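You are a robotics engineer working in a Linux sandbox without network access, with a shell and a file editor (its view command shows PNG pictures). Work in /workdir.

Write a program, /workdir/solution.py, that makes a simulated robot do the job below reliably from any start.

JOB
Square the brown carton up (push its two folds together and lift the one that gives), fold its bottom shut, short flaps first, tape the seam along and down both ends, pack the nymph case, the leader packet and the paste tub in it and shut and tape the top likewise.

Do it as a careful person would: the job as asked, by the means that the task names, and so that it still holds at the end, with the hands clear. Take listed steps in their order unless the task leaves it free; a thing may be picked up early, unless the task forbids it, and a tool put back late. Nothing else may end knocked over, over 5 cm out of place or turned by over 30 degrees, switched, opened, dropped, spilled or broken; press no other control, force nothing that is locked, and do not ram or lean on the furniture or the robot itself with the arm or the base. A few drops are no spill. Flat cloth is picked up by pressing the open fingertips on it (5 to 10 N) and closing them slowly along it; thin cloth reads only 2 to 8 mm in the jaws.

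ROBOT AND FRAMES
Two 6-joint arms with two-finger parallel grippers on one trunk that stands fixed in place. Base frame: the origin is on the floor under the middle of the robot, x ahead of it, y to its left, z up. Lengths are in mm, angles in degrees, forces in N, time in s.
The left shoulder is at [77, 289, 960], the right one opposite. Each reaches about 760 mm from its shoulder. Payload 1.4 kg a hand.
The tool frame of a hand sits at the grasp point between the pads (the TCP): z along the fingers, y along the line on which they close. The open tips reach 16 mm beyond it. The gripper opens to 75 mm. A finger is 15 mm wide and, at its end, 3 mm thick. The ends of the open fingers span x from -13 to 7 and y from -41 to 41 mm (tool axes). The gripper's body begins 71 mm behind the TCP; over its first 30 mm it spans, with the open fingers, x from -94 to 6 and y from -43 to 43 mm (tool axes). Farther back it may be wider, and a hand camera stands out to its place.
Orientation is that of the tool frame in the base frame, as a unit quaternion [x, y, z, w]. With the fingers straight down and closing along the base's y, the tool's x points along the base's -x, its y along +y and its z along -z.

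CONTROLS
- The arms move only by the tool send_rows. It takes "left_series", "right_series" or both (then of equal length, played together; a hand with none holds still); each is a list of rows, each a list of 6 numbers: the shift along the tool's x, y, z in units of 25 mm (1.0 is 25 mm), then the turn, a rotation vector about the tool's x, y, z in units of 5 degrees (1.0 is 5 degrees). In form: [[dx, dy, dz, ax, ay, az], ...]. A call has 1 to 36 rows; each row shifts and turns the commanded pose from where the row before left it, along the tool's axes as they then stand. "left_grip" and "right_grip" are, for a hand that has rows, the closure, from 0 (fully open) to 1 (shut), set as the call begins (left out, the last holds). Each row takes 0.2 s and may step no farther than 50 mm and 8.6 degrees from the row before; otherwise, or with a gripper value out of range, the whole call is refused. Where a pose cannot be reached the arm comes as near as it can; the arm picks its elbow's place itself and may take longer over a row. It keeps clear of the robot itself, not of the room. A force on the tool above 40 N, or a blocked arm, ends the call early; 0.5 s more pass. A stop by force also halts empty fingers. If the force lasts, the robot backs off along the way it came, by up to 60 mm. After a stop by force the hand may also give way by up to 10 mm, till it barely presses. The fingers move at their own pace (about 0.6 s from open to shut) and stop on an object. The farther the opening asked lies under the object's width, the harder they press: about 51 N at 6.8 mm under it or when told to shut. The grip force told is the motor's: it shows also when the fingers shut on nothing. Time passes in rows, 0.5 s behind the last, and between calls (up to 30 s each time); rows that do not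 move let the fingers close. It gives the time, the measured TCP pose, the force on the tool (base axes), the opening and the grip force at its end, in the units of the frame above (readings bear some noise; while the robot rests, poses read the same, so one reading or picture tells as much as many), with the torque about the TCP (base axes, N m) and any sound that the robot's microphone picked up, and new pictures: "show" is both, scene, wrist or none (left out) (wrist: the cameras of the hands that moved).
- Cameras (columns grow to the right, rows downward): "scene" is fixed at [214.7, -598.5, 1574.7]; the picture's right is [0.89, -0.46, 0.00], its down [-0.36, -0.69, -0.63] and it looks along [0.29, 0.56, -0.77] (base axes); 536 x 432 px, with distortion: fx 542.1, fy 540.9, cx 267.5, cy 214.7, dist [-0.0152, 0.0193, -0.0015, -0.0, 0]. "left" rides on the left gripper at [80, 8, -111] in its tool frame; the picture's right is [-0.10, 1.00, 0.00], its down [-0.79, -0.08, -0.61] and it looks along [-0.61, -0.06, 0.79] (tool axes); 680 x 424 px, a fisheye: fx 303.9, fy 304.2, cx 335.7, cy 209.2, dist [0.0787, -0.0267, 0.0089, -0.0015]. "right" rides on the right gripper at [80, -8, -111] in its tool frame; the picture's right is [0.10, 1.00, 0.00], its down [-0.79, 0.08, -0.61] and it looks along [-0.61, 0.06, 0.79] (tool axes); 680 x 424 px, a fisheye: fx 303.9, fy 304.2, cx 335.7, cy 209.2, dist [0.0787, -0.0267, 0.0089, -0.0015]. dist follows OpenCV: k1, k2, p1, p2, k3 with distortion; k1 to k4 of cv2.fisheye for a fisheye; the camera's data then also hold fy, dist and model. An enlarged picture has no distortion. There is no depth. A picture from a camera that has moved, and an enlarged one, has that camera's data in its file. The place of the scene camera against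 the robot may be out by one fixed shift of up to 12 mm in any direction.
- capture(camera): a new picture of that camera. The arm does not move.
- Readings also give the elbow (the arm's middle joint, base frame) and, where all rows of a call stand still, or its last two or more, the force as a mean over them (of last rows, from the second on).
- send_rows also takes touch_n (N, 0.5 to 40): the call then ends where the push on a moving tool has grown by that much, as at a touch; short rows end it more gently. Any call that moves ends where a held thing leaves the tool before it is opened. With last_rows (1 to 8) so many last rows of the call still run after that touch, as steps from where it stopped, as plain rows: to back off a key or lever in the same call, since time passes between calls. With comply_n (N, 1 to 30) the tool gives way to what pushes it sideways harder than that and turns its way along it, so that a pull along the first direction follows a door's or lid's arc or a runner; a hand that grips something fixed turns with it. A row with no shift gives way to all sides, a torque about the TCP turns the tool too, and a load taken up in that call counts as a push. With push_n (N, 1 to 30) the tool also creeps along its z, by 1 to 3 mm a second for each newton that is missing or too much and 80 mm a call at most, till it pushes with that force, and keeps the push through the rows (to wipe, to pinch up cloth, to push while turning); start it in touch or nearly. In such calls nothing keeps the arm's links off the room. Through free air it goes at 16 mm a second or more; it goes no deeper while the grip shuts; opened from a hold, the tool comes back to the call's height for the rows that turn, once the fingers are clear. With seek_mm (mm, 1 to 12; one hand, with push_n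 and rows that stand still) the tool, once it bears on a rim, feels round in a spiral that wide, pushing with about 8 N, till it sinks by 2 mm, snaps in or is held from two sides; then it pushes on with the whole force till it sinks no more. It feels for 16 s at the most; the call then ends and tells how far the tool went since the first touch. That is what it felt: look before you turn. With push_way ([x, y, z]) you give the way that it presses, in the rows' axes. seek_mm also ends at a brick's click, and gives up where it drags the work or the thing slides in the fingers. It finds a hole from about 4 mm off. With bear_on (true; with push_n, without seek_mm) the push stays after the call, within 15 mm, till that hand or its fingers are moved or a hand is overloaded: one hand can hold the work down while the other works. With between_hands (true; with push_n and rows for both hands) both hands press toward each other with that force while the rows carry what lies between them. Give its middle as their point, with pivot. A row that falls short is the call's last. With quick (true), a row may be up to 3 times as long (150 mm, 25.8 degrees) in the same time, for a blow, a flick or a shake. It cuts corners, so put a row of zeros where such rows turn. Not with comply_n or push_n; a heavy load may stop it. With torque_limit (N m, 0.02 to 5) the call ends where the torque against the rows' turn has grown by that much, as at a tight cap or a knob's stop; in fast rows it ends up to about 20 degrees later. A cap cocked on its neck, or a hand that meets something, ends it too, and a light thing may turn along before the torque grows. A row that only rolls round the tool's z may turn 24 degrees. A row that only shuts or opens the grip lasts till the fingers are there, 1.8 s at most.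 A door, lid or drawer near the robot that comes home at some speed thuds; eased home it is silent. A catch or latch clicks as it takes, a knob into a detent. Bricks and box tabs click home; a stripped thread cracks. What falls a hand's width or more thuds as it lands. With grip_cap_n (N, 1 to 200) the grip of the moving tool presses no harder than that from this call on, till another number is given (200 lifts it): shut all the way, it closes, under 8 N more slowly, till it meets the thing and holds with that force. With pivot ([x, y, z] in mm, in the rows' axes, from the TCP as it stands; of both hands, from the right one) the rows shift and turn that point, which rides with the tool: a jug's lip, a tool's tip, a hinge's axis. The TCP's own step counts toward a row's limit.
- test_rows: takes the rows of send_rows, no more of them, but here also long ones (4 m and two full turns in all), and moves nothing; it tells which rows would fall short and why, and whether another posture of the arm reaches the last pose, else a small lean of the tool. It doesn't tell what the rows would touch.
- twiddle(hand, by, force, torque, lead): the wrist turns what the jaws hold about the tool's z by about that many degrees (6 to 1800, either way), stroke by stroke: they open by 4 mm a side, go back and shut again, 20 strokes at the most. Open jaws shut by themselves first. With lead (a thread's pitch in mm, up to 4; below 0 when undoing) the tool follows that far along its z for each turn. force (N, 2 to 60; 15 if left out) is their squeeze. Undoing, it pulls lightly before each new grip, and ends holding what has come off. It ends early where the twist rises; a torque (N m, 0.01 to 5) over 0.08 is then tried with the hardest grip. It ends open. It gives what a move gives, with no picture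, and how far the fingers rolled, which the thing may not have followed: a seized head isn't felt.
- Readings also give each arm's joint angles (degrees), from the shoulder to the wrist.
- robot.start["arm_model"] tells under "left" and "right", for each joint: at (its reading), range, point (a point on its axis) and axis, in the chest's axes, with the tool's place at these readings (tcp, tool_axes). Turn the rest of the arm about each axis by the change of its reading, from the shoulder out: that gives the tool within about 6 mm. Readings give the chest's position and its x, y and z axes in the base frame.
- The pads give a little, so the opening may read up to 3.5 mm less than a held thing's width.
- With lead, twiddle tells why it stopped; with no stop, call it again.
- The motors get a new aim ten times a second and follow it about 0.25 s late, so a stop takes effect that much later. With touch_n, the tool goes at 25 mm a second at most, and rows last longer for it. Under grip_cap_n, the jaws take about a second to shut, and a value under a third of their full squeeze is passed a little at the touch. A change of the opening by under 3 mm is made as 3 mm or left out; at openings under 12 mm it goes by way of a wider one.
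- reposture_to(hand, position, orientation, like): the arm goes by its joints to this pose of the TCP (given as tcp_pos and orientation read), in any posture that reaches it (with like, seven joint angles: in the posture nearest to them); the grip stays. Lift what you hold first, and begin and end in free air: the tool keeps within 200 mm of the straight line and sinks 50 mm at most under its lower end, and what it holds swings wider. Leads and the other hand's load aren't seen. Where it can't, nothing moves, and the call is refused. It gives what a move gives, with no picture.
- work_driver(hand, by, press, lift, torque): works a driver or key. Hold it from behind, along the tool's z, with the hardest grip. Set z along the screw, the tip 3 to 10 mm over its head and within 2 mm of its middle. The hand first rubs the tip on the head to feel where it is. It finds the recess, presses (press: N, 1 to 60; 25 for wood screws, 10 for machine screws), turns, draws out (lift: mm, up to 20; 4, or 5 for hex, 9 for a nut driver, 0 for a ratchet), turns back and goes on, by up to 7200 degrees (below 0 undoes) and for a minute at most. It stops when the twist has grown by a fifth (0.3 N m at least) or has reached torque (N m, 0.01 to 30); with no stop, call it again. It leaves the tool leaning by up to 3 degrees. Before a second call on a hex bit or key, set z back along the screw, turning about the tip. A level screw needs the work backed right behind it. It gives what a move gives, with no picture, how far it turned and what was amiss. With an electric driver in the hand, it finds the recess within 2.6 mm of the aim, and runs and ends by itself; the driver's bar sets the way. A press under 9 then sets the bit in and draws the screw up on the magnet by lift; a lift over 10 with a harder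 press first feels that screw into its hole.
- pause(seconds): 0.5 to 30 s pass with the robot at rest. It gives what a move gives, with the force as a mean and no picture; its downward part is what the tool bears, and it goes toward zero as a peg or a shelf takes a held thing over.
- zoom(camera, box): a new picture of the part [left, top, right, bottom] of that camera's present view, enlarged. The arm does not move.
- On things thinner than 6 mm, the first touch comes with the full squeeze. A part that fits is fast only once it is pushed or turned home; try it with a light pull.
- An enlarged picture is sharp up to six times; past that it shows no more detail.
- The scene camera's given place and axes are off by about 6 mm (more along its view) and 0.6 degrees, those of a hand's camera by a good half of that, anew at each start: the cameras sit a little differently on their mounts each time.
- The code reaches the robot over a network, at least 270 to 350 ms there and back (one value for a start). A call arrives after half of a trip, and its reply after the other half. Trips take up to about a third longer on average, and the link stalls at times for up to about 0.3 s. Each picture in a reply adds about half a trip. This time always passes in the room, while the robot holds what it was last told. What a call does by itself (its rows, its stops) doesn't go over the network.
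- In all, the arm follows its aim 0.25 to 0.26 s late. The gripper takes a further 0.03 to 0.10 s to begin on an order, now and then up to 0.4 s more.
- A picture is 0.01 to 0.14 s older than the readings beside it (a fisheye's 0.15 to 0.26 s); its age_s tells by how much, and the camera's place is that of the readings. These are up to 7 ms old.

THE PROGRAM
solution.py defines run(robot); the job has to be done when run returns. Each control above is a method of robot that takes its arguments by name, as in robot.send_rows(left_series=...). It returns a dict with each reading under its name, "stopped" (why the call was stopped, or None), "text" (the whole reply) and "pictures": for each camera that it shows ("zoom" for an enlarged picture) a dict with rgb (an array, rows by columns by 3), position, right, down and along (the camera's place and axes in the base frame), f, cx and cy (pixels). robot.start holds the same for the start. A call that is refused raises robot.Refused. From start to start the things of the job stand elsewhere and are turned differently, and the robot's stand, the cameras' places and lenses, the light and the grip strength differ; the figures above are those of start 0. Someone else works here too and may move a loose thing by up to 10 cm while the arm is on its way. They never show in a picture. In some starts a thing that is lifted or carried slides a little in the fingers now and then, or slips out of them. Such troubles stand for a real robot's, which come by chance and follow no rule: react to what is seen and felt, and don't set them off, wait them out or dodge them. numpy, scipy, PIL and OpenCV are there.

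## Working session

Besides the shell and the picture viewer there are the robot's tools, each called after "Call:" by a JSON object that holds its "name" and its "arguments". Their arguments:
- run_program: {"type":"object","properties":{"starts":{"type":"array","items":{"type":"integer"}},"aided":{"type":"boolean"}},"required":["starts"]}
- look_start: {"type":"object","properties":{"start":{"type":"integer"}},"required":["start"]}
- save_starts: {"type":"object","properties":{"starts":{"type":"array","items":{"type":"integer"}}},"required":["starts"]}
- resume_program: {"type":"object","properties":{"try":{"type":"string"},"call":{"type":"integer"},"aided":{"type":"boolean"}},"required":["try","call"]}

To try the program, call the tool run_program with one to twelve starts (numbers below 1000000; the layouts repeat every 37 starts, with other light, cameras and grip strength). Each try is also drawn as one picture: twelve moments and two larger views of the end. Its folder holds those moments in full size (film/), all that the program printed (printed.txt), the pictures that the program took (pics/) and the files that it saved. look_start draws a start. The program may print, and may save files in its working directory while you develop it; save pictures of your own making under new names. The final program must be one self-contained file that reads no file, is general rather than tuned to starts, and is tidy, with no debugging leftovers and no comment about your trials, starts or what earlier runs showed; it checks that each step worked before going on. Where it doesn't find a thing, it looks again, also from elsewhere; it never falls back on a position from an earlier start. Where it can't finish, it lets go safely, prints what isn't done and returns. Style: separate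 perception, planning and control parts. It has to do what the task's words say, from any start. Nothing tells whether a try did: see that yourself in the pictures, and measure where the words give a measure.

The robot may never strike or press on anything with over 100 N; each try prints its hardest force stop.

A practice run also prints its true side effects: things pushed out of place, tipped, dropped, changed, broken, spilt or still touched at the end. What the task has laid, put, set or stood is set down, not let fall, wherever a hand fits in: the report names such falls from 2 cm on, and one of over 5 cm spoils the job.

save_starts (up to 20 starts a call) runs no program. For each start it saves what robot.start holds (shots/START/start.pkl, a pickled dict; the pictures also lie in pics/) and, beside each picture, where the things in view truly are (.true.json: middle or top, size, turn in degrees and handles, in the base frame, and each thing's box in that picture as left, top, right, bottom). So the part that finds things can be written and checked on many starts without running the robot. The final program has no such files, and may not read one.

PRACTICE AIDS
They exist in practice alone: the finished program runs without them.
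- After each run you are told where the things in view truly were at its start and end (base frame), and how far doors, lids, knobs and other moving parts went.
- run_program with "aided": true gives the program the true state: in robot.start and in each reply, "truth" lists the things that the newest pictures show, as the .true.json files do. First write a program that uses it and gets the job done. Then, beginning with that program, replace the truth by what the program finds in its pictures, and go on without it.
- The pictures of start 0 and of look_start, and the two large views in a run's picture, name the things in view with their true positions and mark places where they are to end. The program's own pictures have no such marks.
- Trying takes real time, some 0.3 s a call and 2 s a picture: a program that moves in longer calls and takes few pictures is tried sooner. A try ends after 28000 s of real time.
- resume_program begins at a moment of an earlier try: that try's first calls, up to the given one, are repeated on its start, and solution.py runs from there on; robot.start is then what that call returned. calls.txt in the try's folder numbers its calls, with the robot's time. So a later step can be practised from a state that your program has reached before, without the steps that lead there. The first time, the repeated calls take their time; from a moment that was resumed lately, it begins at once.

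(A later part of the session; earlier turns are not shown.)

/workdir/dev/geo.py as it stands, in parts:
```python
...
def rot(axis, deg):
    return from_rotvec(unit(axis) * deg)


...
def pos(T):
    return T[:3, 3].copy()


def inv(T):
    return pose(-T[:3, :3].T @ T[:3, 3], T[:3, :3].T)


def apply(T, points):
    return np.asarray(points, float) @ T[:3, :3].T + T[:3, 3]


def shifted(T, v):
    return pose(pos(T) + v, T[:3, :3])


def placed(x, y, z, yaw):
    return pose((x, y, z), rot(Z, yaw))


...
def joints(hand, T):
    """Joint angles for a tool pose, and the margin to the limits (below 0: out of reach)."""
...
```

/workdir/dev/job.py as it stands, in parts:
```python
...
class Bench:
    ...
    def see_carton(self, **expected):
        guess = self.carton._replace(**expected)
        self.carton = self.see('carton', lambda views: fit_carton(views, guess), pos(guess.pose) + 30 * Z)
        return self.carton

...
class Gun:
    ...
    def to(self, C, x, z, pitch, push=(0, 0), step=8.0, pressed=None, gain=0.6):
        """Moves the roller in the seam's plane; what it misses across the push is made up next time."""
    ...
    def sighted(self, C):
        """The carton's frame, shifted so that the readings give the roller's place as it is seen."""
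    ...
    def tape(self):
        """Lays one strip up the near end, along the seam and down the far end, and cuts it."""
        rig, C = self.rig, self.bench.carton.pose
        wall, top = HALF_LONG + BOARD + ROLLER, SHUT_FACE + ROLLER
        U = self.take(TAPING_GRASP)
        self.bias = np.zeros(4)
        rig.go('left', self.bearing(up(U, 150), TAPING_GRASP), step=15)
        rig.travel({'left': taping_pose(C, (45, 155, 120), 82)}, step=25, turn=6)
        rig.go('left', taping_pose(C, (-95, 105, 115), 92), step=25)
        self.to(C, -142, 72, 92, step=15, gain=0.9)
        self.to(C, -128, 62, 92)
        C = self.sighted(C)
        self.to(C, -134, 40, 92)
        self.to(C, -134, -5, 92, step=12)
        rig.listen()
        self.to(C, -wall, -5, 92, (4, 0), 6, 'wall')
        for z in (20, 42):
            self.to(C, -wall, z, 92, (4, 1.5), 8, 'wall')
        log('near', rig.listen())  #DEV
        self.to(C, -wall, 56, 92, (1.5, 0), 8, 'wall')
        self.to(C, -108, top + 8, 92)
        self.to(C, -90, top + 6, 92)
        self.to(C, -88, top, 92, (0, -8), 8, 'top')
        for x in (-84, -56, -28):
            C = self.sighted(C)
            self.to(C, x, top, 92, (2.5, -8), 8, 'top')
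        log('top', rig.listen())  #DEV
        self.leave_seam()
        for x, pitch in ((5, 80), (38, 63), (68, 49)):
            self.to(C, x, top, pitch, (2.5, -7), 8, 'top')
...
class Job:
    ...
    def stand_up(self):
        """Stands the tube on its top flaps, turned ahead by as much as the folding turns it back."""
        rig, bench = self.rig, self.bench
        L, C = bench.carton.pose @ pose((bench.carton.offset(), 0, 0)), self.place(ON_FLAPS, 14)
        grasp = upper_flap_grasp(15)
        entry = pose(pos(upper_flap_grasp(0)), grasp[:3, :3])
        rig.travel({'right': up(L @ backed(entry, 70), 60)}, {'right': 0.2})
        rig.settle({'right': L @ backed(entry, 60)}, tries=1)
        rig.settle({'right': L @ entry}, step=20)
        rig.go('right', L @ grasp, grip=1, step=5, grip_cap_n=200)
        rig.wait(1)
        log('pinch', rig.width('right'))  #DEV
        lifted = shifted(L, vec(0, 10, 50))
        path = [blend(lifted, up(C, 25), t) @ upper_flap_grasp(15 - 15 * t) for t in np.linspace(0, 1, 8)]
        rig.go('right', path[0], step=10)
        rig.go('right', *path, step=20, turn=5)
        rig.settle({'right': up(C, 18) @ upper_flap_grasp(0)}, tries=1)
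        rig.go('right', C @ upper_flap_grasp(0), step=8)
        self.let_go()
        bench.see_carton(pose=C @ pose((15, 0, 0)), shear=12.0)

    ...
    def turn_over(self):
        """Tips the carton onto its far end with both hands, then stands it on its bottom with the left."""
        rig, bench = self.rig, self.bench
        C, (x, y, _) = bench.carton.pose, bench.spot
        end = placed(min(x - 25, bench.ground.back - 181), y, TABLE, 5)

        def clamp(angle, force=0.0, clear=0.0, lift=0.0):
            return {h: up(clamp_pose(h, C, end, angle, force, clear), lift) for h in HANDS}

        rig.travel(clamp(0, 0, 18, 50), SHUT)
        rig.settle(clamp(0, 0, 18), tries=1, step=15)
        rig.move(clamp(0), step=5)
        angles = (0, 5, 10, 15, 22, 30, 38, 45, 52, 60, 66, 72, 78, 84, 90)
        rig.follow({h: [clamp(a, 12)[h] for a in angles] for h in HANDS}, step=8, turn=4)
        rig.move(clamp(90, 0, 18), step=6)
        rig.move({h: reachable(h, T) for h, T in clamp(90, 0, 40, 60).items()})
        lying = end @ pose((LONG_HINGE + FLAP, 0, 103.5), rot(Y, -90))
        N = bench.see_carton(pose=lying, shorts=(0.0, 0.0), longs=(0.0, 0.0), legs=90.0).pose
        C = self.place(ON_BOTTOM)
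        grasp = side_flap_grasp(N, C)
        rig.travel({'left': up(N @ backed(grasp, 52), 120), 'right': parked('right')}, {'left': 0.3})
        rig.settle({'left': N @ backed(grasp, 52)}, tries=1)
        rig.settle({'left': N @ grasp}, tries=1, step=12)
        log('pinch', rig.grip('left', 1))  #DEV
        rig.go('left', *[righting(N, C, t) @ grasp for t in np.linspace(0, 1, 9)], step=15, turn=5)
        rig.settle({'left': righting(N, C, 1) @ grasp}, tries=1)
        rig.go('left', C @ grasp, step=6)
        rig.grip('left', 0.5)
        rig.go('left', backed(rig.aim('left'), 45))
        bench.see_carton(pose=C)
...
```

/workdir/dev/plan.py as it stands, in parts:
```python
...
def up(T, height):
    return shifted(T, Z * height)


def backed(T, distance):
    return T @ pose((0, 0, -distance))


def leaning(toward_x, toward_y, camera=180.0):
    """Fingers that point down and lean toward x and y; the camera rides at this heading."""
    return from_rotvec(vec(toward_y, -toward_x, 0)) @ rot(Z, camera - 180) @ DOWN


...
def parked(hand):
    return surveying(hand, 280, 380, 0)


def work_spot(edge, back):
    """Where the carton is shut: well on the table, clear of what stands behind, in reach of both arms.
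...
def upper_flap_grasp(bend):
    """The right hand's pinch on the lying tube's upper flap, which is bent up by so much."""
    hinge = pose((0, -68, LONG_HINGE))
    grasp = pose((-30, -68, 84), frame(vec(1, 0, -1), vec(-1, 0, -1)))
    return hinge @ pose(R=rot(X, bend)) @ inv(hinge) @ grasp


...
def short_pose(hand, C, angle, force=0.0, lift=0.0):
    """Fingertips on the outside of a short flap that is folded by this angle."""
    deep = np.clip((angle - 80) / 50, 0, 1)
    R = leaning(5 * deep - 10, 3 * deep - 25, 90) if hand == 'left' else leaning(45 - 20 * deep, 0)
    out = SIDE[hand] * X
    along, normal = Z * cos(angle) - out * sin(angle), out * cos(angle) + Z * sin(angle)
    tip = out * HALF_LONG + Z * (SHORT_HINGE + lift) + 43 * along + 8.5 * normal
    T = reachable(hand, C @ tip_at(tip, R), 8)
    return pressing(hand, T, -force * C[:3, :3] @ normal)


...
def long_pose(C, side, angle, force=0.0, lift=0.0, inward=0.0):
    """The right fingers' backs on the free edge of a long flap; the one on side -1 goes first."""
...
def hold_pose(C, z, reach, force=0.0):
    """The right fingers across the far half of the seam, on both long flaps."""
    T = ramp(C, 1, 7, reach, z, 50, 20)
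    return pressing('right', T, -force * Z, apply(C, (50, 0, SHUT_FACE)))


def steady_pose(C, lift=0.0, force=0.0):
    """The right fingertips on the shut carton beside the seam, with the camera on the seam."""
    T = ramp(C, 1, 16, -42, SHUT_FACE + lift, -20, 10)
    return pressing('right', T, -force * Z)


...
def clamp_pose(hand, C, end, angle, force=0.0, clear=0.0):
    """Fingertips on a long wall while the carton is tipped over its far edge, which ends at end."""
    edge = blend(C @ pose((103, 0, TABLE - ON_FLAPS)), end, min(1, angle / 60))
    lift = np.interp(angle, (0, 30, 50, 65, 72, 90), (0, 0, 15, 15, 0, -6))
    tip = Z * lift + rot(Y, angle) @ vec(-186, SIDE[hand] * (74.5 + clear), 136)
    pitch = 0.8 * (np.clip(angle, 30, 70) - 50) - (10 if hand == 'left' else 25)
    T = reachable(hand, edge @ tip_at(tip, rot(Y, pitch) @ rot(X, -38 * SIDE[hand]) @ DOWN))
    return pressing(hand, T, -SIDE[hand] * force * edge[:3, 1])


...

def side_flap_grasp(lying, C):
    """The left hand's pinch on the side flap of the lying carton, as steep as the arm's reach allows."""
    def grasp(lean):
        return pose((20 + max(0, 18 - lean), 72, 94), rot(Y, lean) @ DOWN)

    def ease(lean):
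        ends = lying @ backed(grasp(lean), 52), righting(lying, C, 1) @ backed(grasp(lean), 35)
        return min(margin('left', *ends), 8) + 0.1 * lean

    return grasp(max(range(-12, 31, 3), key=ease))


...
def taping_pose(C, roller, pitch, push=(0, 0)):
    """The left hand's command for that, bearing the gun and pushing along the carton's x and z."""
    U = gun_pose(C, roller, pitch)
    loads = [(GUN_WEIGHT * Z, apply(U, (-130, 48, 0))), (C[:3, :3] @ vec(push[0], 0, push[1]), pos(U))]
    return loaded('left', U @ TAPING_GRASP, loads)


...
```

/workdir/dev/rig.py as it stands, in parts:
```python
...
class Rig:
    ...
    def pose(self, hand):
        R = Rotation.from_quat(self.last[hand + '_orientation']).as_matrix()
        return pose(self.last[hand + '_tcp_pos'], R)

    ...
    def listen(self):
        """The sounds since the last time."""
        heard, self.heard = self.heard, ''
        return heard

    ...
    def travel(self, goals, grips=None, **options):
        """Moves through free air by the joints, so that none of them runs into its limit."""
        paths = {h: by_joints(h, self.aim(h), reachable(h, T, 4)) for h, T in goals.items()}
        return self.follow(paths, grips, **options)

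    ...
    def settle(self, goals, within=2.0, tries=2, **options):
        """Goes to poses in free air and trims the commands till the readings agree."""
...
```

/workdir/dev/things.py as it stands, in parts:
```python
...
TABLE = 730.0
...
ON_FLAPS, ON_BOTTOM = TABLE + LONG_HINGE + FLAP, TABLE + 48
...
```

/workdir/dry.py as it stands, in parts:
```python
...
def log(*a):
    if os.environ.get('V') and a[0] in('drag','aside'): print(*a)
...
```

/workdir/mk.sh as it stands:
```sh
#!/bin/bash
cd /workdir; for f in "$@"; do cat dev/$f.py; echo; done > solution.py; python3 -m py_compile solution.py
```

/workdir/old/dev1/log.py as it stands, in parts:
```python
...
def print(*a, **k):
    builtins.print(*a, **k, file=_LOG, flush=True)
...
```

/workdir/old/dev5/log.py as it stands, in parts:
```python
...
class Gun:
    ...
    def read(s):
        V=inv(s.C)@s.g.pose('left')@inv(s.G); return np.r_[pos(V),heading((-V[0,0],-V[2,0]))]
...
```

View /workdir/view/m.png

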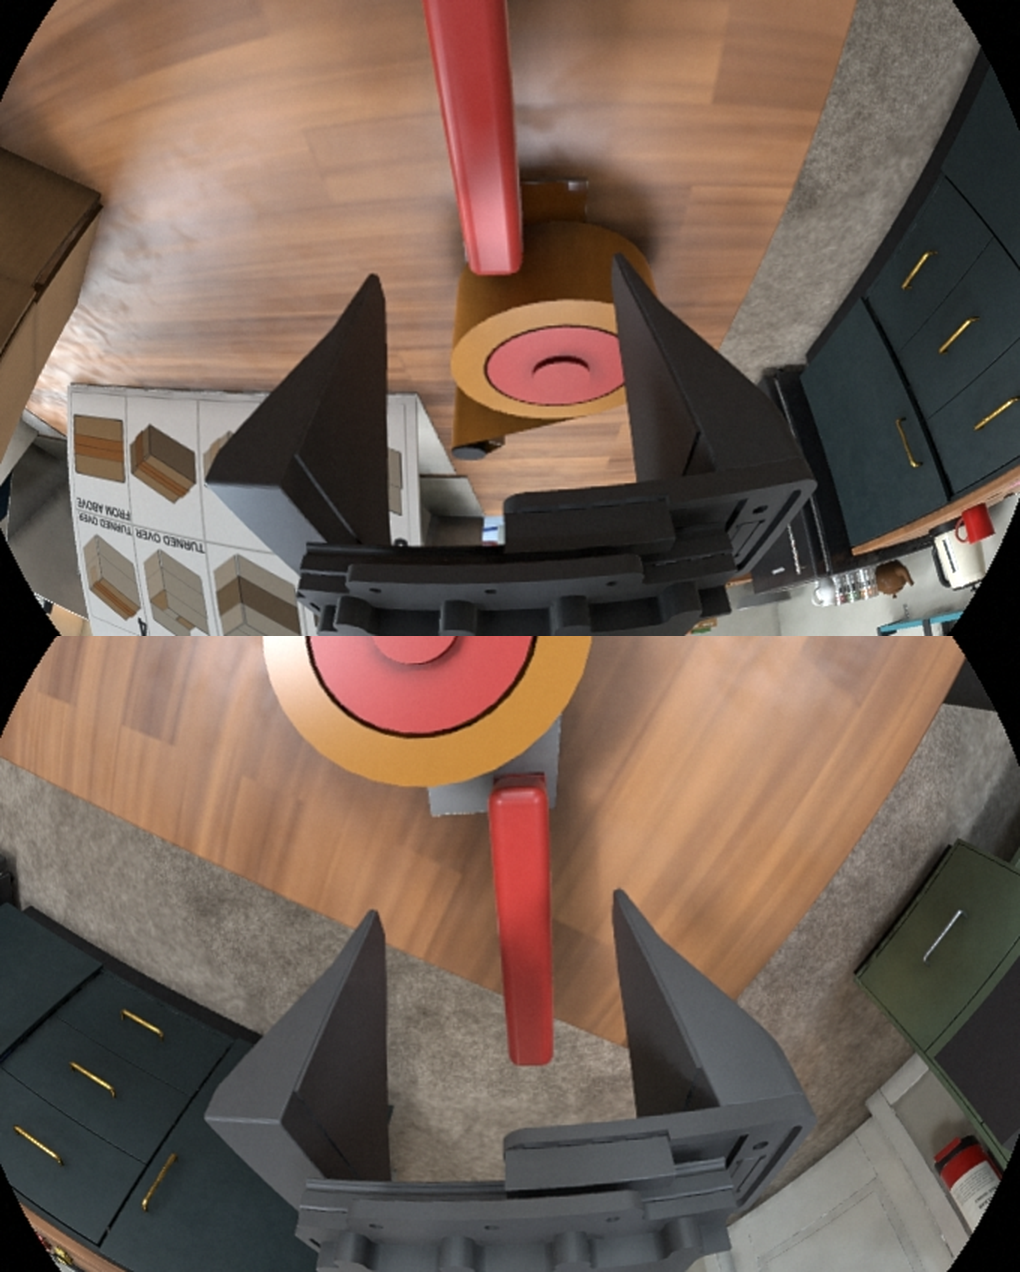

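```bash
cd /workdir; python3 - <<'E'
s=open('dev/plan.py').read()
s=s.replace("else leaning(45 - 20 * deep, 0)","else leaning(np.interp(angle, (0, 25, 120), (40, 26, 20)), 0)")
s=s.replace("    R = leaning(5 * deep - 10, 3 * deep - 25, 90) if hand == 'left' else leaning(np.interp(angle, (0, 25, 120), (40, 26, 20)), 0)\n",
"    lean = np.interp(angle, (0, 25, 120), (40, 26, 20))\n    R = leaning(5 * deep - 10, 3 * deep - 25, 90) if hand == 'left' else leaning(lean, 0)\n")
s=s.replace("(10 if hand == 'left' else 25)","(5 if hand == 'left' else 25)")
s=s.replace("ends = lying @ backed(grasp(lean), 52)","ends = lying @ backed(grasp(lean), 48)")
s=s.replace('''def side_flap_grasp(lying, C):''','''def swung(lying, deg):
    """The lying carton turned about the edge of its left flap."""
    edge = pose(apply(lying, (0, 72, 94)))
    return edge @ pose(R=rot(Z, deg)) @ inv(edge) @ lying


def side_flap_grasp(lying, C):''')
open('dev/plan.py','w').write(s)
s=open('dev/job.py').read()
s=s.replace('''        entry = pose(pos(upper_flap_grasp(0)), grasp[:3, :3])
        rig.travel({'right': up(L @ backed(entry, 70), 60)}, {'right': 0.2})
        rig.settle({'right': L @ backed(entry, 60)}, tries=1)
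''','''        entry = pose(pos(upper_flap_grasp(0)), upper_flap_grasp(24)[:3, :3])
        rig.travel({'right': up(L @ backed(entry, 55), 60)}, {'right': 0.1})
        rig.settle({'right': L @ backed(entry, 55)}, tries=1)
''')
s=s.replace("end = placed(min(x - 25, bench.ground.back - 181), y, TABLE, 5)","end = placed(min(max(x - 25, 385), bench.ground.back - 181), y, TABLE, 5)")
s=s.replace('''        N = bench.see_carton(pose=lying, shorts=(0.0, 0.0), longs=(0.0, 0.0), legs=90.0).pose
''','''        N = swung(bench.see_carton(pose=lying, shorts=(0.0, 0.0), longs=(0.0, 0.0), legs=90.0).pose, -22)
''')
s=s.replace('''up(N @ backed(grasp, 52), 120), 'right': parked('right')}, {'left': 0.3})
        rig.settle({'left': N @ backed(grasp, 52)}, tries=1)''','''up(N @ backed(grasp, 48), 120), 'right': parked('right')}, {'left': 0.1})
        rig.settle({'left': N @ backed(grasp, 48)}, tries=1)''')
s=s.replace('''        self.to(C, -142, 72, 92, step=15, gain=0.9)
        self.to(C, -128, 62, 92)
        C = self.sighted(C)
        self.to(C, -134, 40, 92)
        self.to(C, -134, -5, 92, step=12)
        rig.listen()
        self.to(C, -wall, -5, 92, (4, 0), 6, 'wall')
        for z in (20, 42):
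            self.to(C, -wall, z, 92, (4, 1.5), 8, 'wall')
        log('near', rig.listen())  #DEV
        self.to(C, -wall, 56, 92, (1.5, 0), 8, 'wall')
        self.to(C, -108, top + 8, 92)
''','''        self.to(C, -132, 78, 84, step=15, gain=0.9)
        self.to(C, -126, 64, 80)
        C = self.sighted(C)
        self.to(C, -130, 40, 80)
        self.to(C, -129, -2, 79, step=12)
        rig.listen()
        self.to(C, -wall, -2, 79, (4, 0), 6, 'wall')
        for z in (20, 42):
            self.to(C, -wall, z, 80, (4, 1.5), 8, 'wall')
        log('near', rig.listen())  #DEV
        self.to(C, -wall, 56, 82, (1.5, 0), 8, 'wall')
        self.to(C, -108, top + 8, 87)
''')
s=s.replace("taping_pose(C, (-95, 105, 115), 92)","taping_pose(C, (-95, 105, 115), 88)")
open('dev/job.py','w').write(s)
E
(T=1 python3 dry.py 4 | awk '{k=$1 $2; if(!(k in m)||$NF<m[k]){m[k]=$NF;l[k]=$0}} END{for(k in l) print l[k]}' | sort | cut -c1-900) & python3 dry.py 10 35 6; wait
```

```text
2stand_up:491 right pt 174 352 [176.  16. 868.   0.] 21
2stand_up:492 right pt 206 352 [173.  31. 870.   0.] 21
2stand_up:493 right pt 247 352 [166.  53. 874.   0.] 24
4 d [-50.   0.] 348,55,40 {} 2stand_up:491/trunk-r-9 2stand_up:492/trunk-r-9 2stand_up:493/trunk-r-6 4fold_shorts:565/arms-5 4fold_shorts:567/arms-12 4tape:313/gunarm-4 4tape:329/gunarm-5 5turn_over:618/trunk-l-3 5turn_over:619/trunk-l-9 5turn_over:620/trunk-l-3 5turn_over:630/trunk-l-11 6pick:137/trunk-r-7 7fold_shorts:565/arms-4 7fold_shorts:565/trunk-r-9 7fold_shorts:567/arms-12 7fold_shorts:567/trunk-r-2 7tape:317/trunk-l-21 7tape:319/trunk-l-14 7tape:326/trunk-l-14 7tape:329/trunk-l-6 7tape:329/gunarm-6
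5turn_over:618 left pt 351 352 [ 97.  48. 982.  16.] 27
5turn_over:619 left pt 351 352 [ 97.  48. 932.  16.] 21
5turn_over:620 left pt 351 352 [103.  41. 932.  16.] 27
5turn_over:630 left pt 351 352 [197. 181. 863.  16.] 19
6pick:137 right pt 351 352 [ 195. -245.  875.   16.] 23
7fold_shorts:565 right pt 351 352 [186. -84. 880.  16.] 21
7fold_shorts:567 right pt 351 352 [193. -77. 884.  16.] 28
7tape:317 left pt 405 352 [178. -53. 856.   6.] 9
7tape:319 left pt 408 352 [184. -48. 860.   6.] 16
7tape:326 left pt 405 352 [180. -15. 866.   6.] 16
7tape:329 left pt 408 352 [188. -22. 869.   6.] 24
10 d [0. 0.] 375,46,37 {'ny': '515,-240', 'le': '355,-380', 'pa': '355,-240'} 4fold_shorts:565/arms-4 4fold_shorts:567/arms-12 4tape:313/gunarm-5 4tape:314/gunarm-0 4tape:329/gunarm-5 4leave_seam:359/ik-r-0 7fold_shorts:565/arms-4 7fold_shorts:567/arms-12 7tape:317/trunk-l-4 7tape:326/trunk-l-1 7tape:329/gunarm-7
35 d [100.   0.] 448,22,29 {'ny': '455,-400', 'le': '455,-260'} 4fold_shorts:565/arms-4 4fold_shorts:567/arms-12 4fold_longs:593/ik-r-10 4fold_longs:594/ik-r-8 4tape:313/gunarm-8 4tape:314/gunarm-4 4tape:329/arms-1 4tape:329/gunarm-4 4leave_seam:358/arms-0 4leave_seam:359/ik-r-31 4steady:364/ik-r-22 5turn_over:637/ik-l-2 7fold_shorts:565/arms-4 7fold_shorts:567/arms-12 7tape:329/gunarm-6
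6 d [ 50. 100.] 405,36,33 {'ny': '385,-440', 'le': '405,-320', 'pa': '385,-220'} 0clear:196/ik-r-1 4fold_shorts:565/arms-4 4fold_shorts:567/arms-12 4tape:313/gunarm-7 4tape:314/gunarm-3 4tape:329/gunarm-5 4leave_seam:359/ik-r-12 4steady:364/ik-r-3 6pick:117/ik-r-1 7fold_shorts:565/arms-4 7fold_shorts:567/arms-12 7tape:329/gunarm-7
```

```bash
cd /workdir; sed -i 's/(0, 25, 120), (40, 26, 20))/(0, 25, 120), (40, 28, 26))/' dev/plan.py; cat > k20.py <<'E'
exec(''.join(open(f'dev/{n}.py').read() for n in ('geo','things','plan')))
np.set_printoptions(precision=0,suppress=True)
for dx in (0,50,100):
    x,y,yaw=work_spot(275+dx,585+dx); C=placed(x,y,ON_FLAPS,yaw+1)
    print(dx)
    for n,T in dict(hold=hold_pose(C,49,18,14),leave1=hold_pose(C,61.5,18),leave2=hold_pose(C,67.5,-90),st0=shifted(steady_pose(C,25),-50*C[:3,1]),st1=steady_pose(C,18),st2=steady_pose(C,0,12),l90=long_pose(C,-1,90,8),lift=long_pose(C,-1,90,lift=70),lift2=long_pose(C,1,90,lift=70)).items():
        q,m=joints('right',T); print(' ',n,pos(T),q,round(m))
E
python3 k20.py
```

```text
0
  hold [394.  67. 879.] [34. 46. 73. 51. 63. 83.] 35
  leave1 [399.  87. 925.] [34. 43. 70. 50. 57. 83.] 35
  leave2 [465.   1. 931.] [22. 52. 54. 67. 54. 68.] 21
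  st0 [411. -39. 939.] [23. 38. 71. 70. 65. 70.] 18
  st1 [381.   1. 932.] [29. 34. 78. 63. 66. 78.] 25
  st2 [382. -15. 892.] [29. 36. 82. 60. 72. 77.] 28
  l90 [394.  -9. 894.] [ 60.  37.  93.  38. 135. -62.] 43
  lift [402.  -6. 981.] [ 60.  31.  84.  50. 139. -62.] 38
  lift2 [368.  86. 981.] [35. 27. 93. 27. 49. 87.] 31
50
  hold [425.  56. 878.] [31. 49. 67. 53. 63. 83.] 35
  leave1 [431.  75. 925.] [31. 47. 64. 52. 57. 84.] 34
  leave2 [492. -14. 931.] [19. 56. 46. 70. 54. 69.] 18
  st0 [436. -51. 939.] [20. 41. 66. 71. 65. 71.] 17
  st1 [408.  -9. 932.] [26. 38. 73. 65. 66. 78.] 23
  st2 [409. -25. 892.] [26. 39. 77. 61. 72. 78.] 27
  l90 [421. -20. 894.] [ 56.  40.  89.  39. 135. -63.] 43
  lift [429. -18. 981.] [ 56.  34.  79.  51. 139. -62.] 37
  lift2 [401.  77. 981.] [32. 30. 89. 28. 50. 87.] 31
100
  hold [470.  40. 877.] [27. 55. 56. 58. 63. 84.] 30
  leave1 [477.  59. 925.] [27. 54. 52. 57. 57. 85.] 29
  leave2 [531. -35. 931.] [15. 68. 24. 80. 54. 70.] 2
  st0 [472. -67. 939.] [16. 47. 55. 75. 66. 73.] 13
  st1 [447. -24. 932.] [23. 43. 64. 68. 66. 79.] 20
  st2 [447. -40. 891.] [23. 45. 68. 65. 72. 79.] 23
  l90 [460. -35. 893.] [ 51.  44.  81.  42. 135. -63.] 43
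  lift [467. -33. 981.] [ 51.  40.  71.  54. 139. -63.] 34
  lift2 [447.  63. 981.] [28. 35. 81. 31. 50. 88.] 30
```

```bash
cd /workdir; ls; wc -l dev/*.py; cat b.sh; cat lg.sh
```

```text
__pycache__
an1.py
an2.py
an3.py
b.sh
clear.py
dev
dry.py
hs.py
k1.py
k10.py
k11.py
k12.py
k13.py
k14.py
k15.py
k16.py
k17.py
k18.py
k19.py
k2.py
k20.py
k3.py
k4.py
k5.py
k6.py
k7.py
k8.py
k9.py
kin_test.py
kin_test2.py
layouts.py
lg.sh
mk.sh
montage.py
old
ortho.py
pics
res.py
runs
shots
sl.sh
solution.py
start0
tab.py
tab2.py
tol.py
tol2.py
view
   69 dev/base.py
   15 dev/exp.py
  166 dev/geo.py
  655 dev/job.py
   83 dev/log.py
   20 dev/main.py
   55 dev/mot.py
  275 dev/plan.py
    2 dev/resume.py
  138 dev/rig.py
   29 dev/sq.py
   18 dev/stub.py
   23 dev/things.py
   15 dev/x.py
 1563 total
#!/bin/bash
cd /workdir; python3 res.py "$@" && ./mk.sh geo things log ${EYES:-stub} plan rig job $EXP resume main
#!/bin/bash
d=$(ls -d /workdir/runs/* | tail -1); [ -n "$1" ] && d=$(ls -d /workdir/runs/$1*)
sed 's/STOP stopped in row/STOP row/; s/the force on the tool changed by as much as was asked.*/touch/; s/\[ */[/g; s/  */ /g' $d/log.txt | cut -c1-${W:-220}
```

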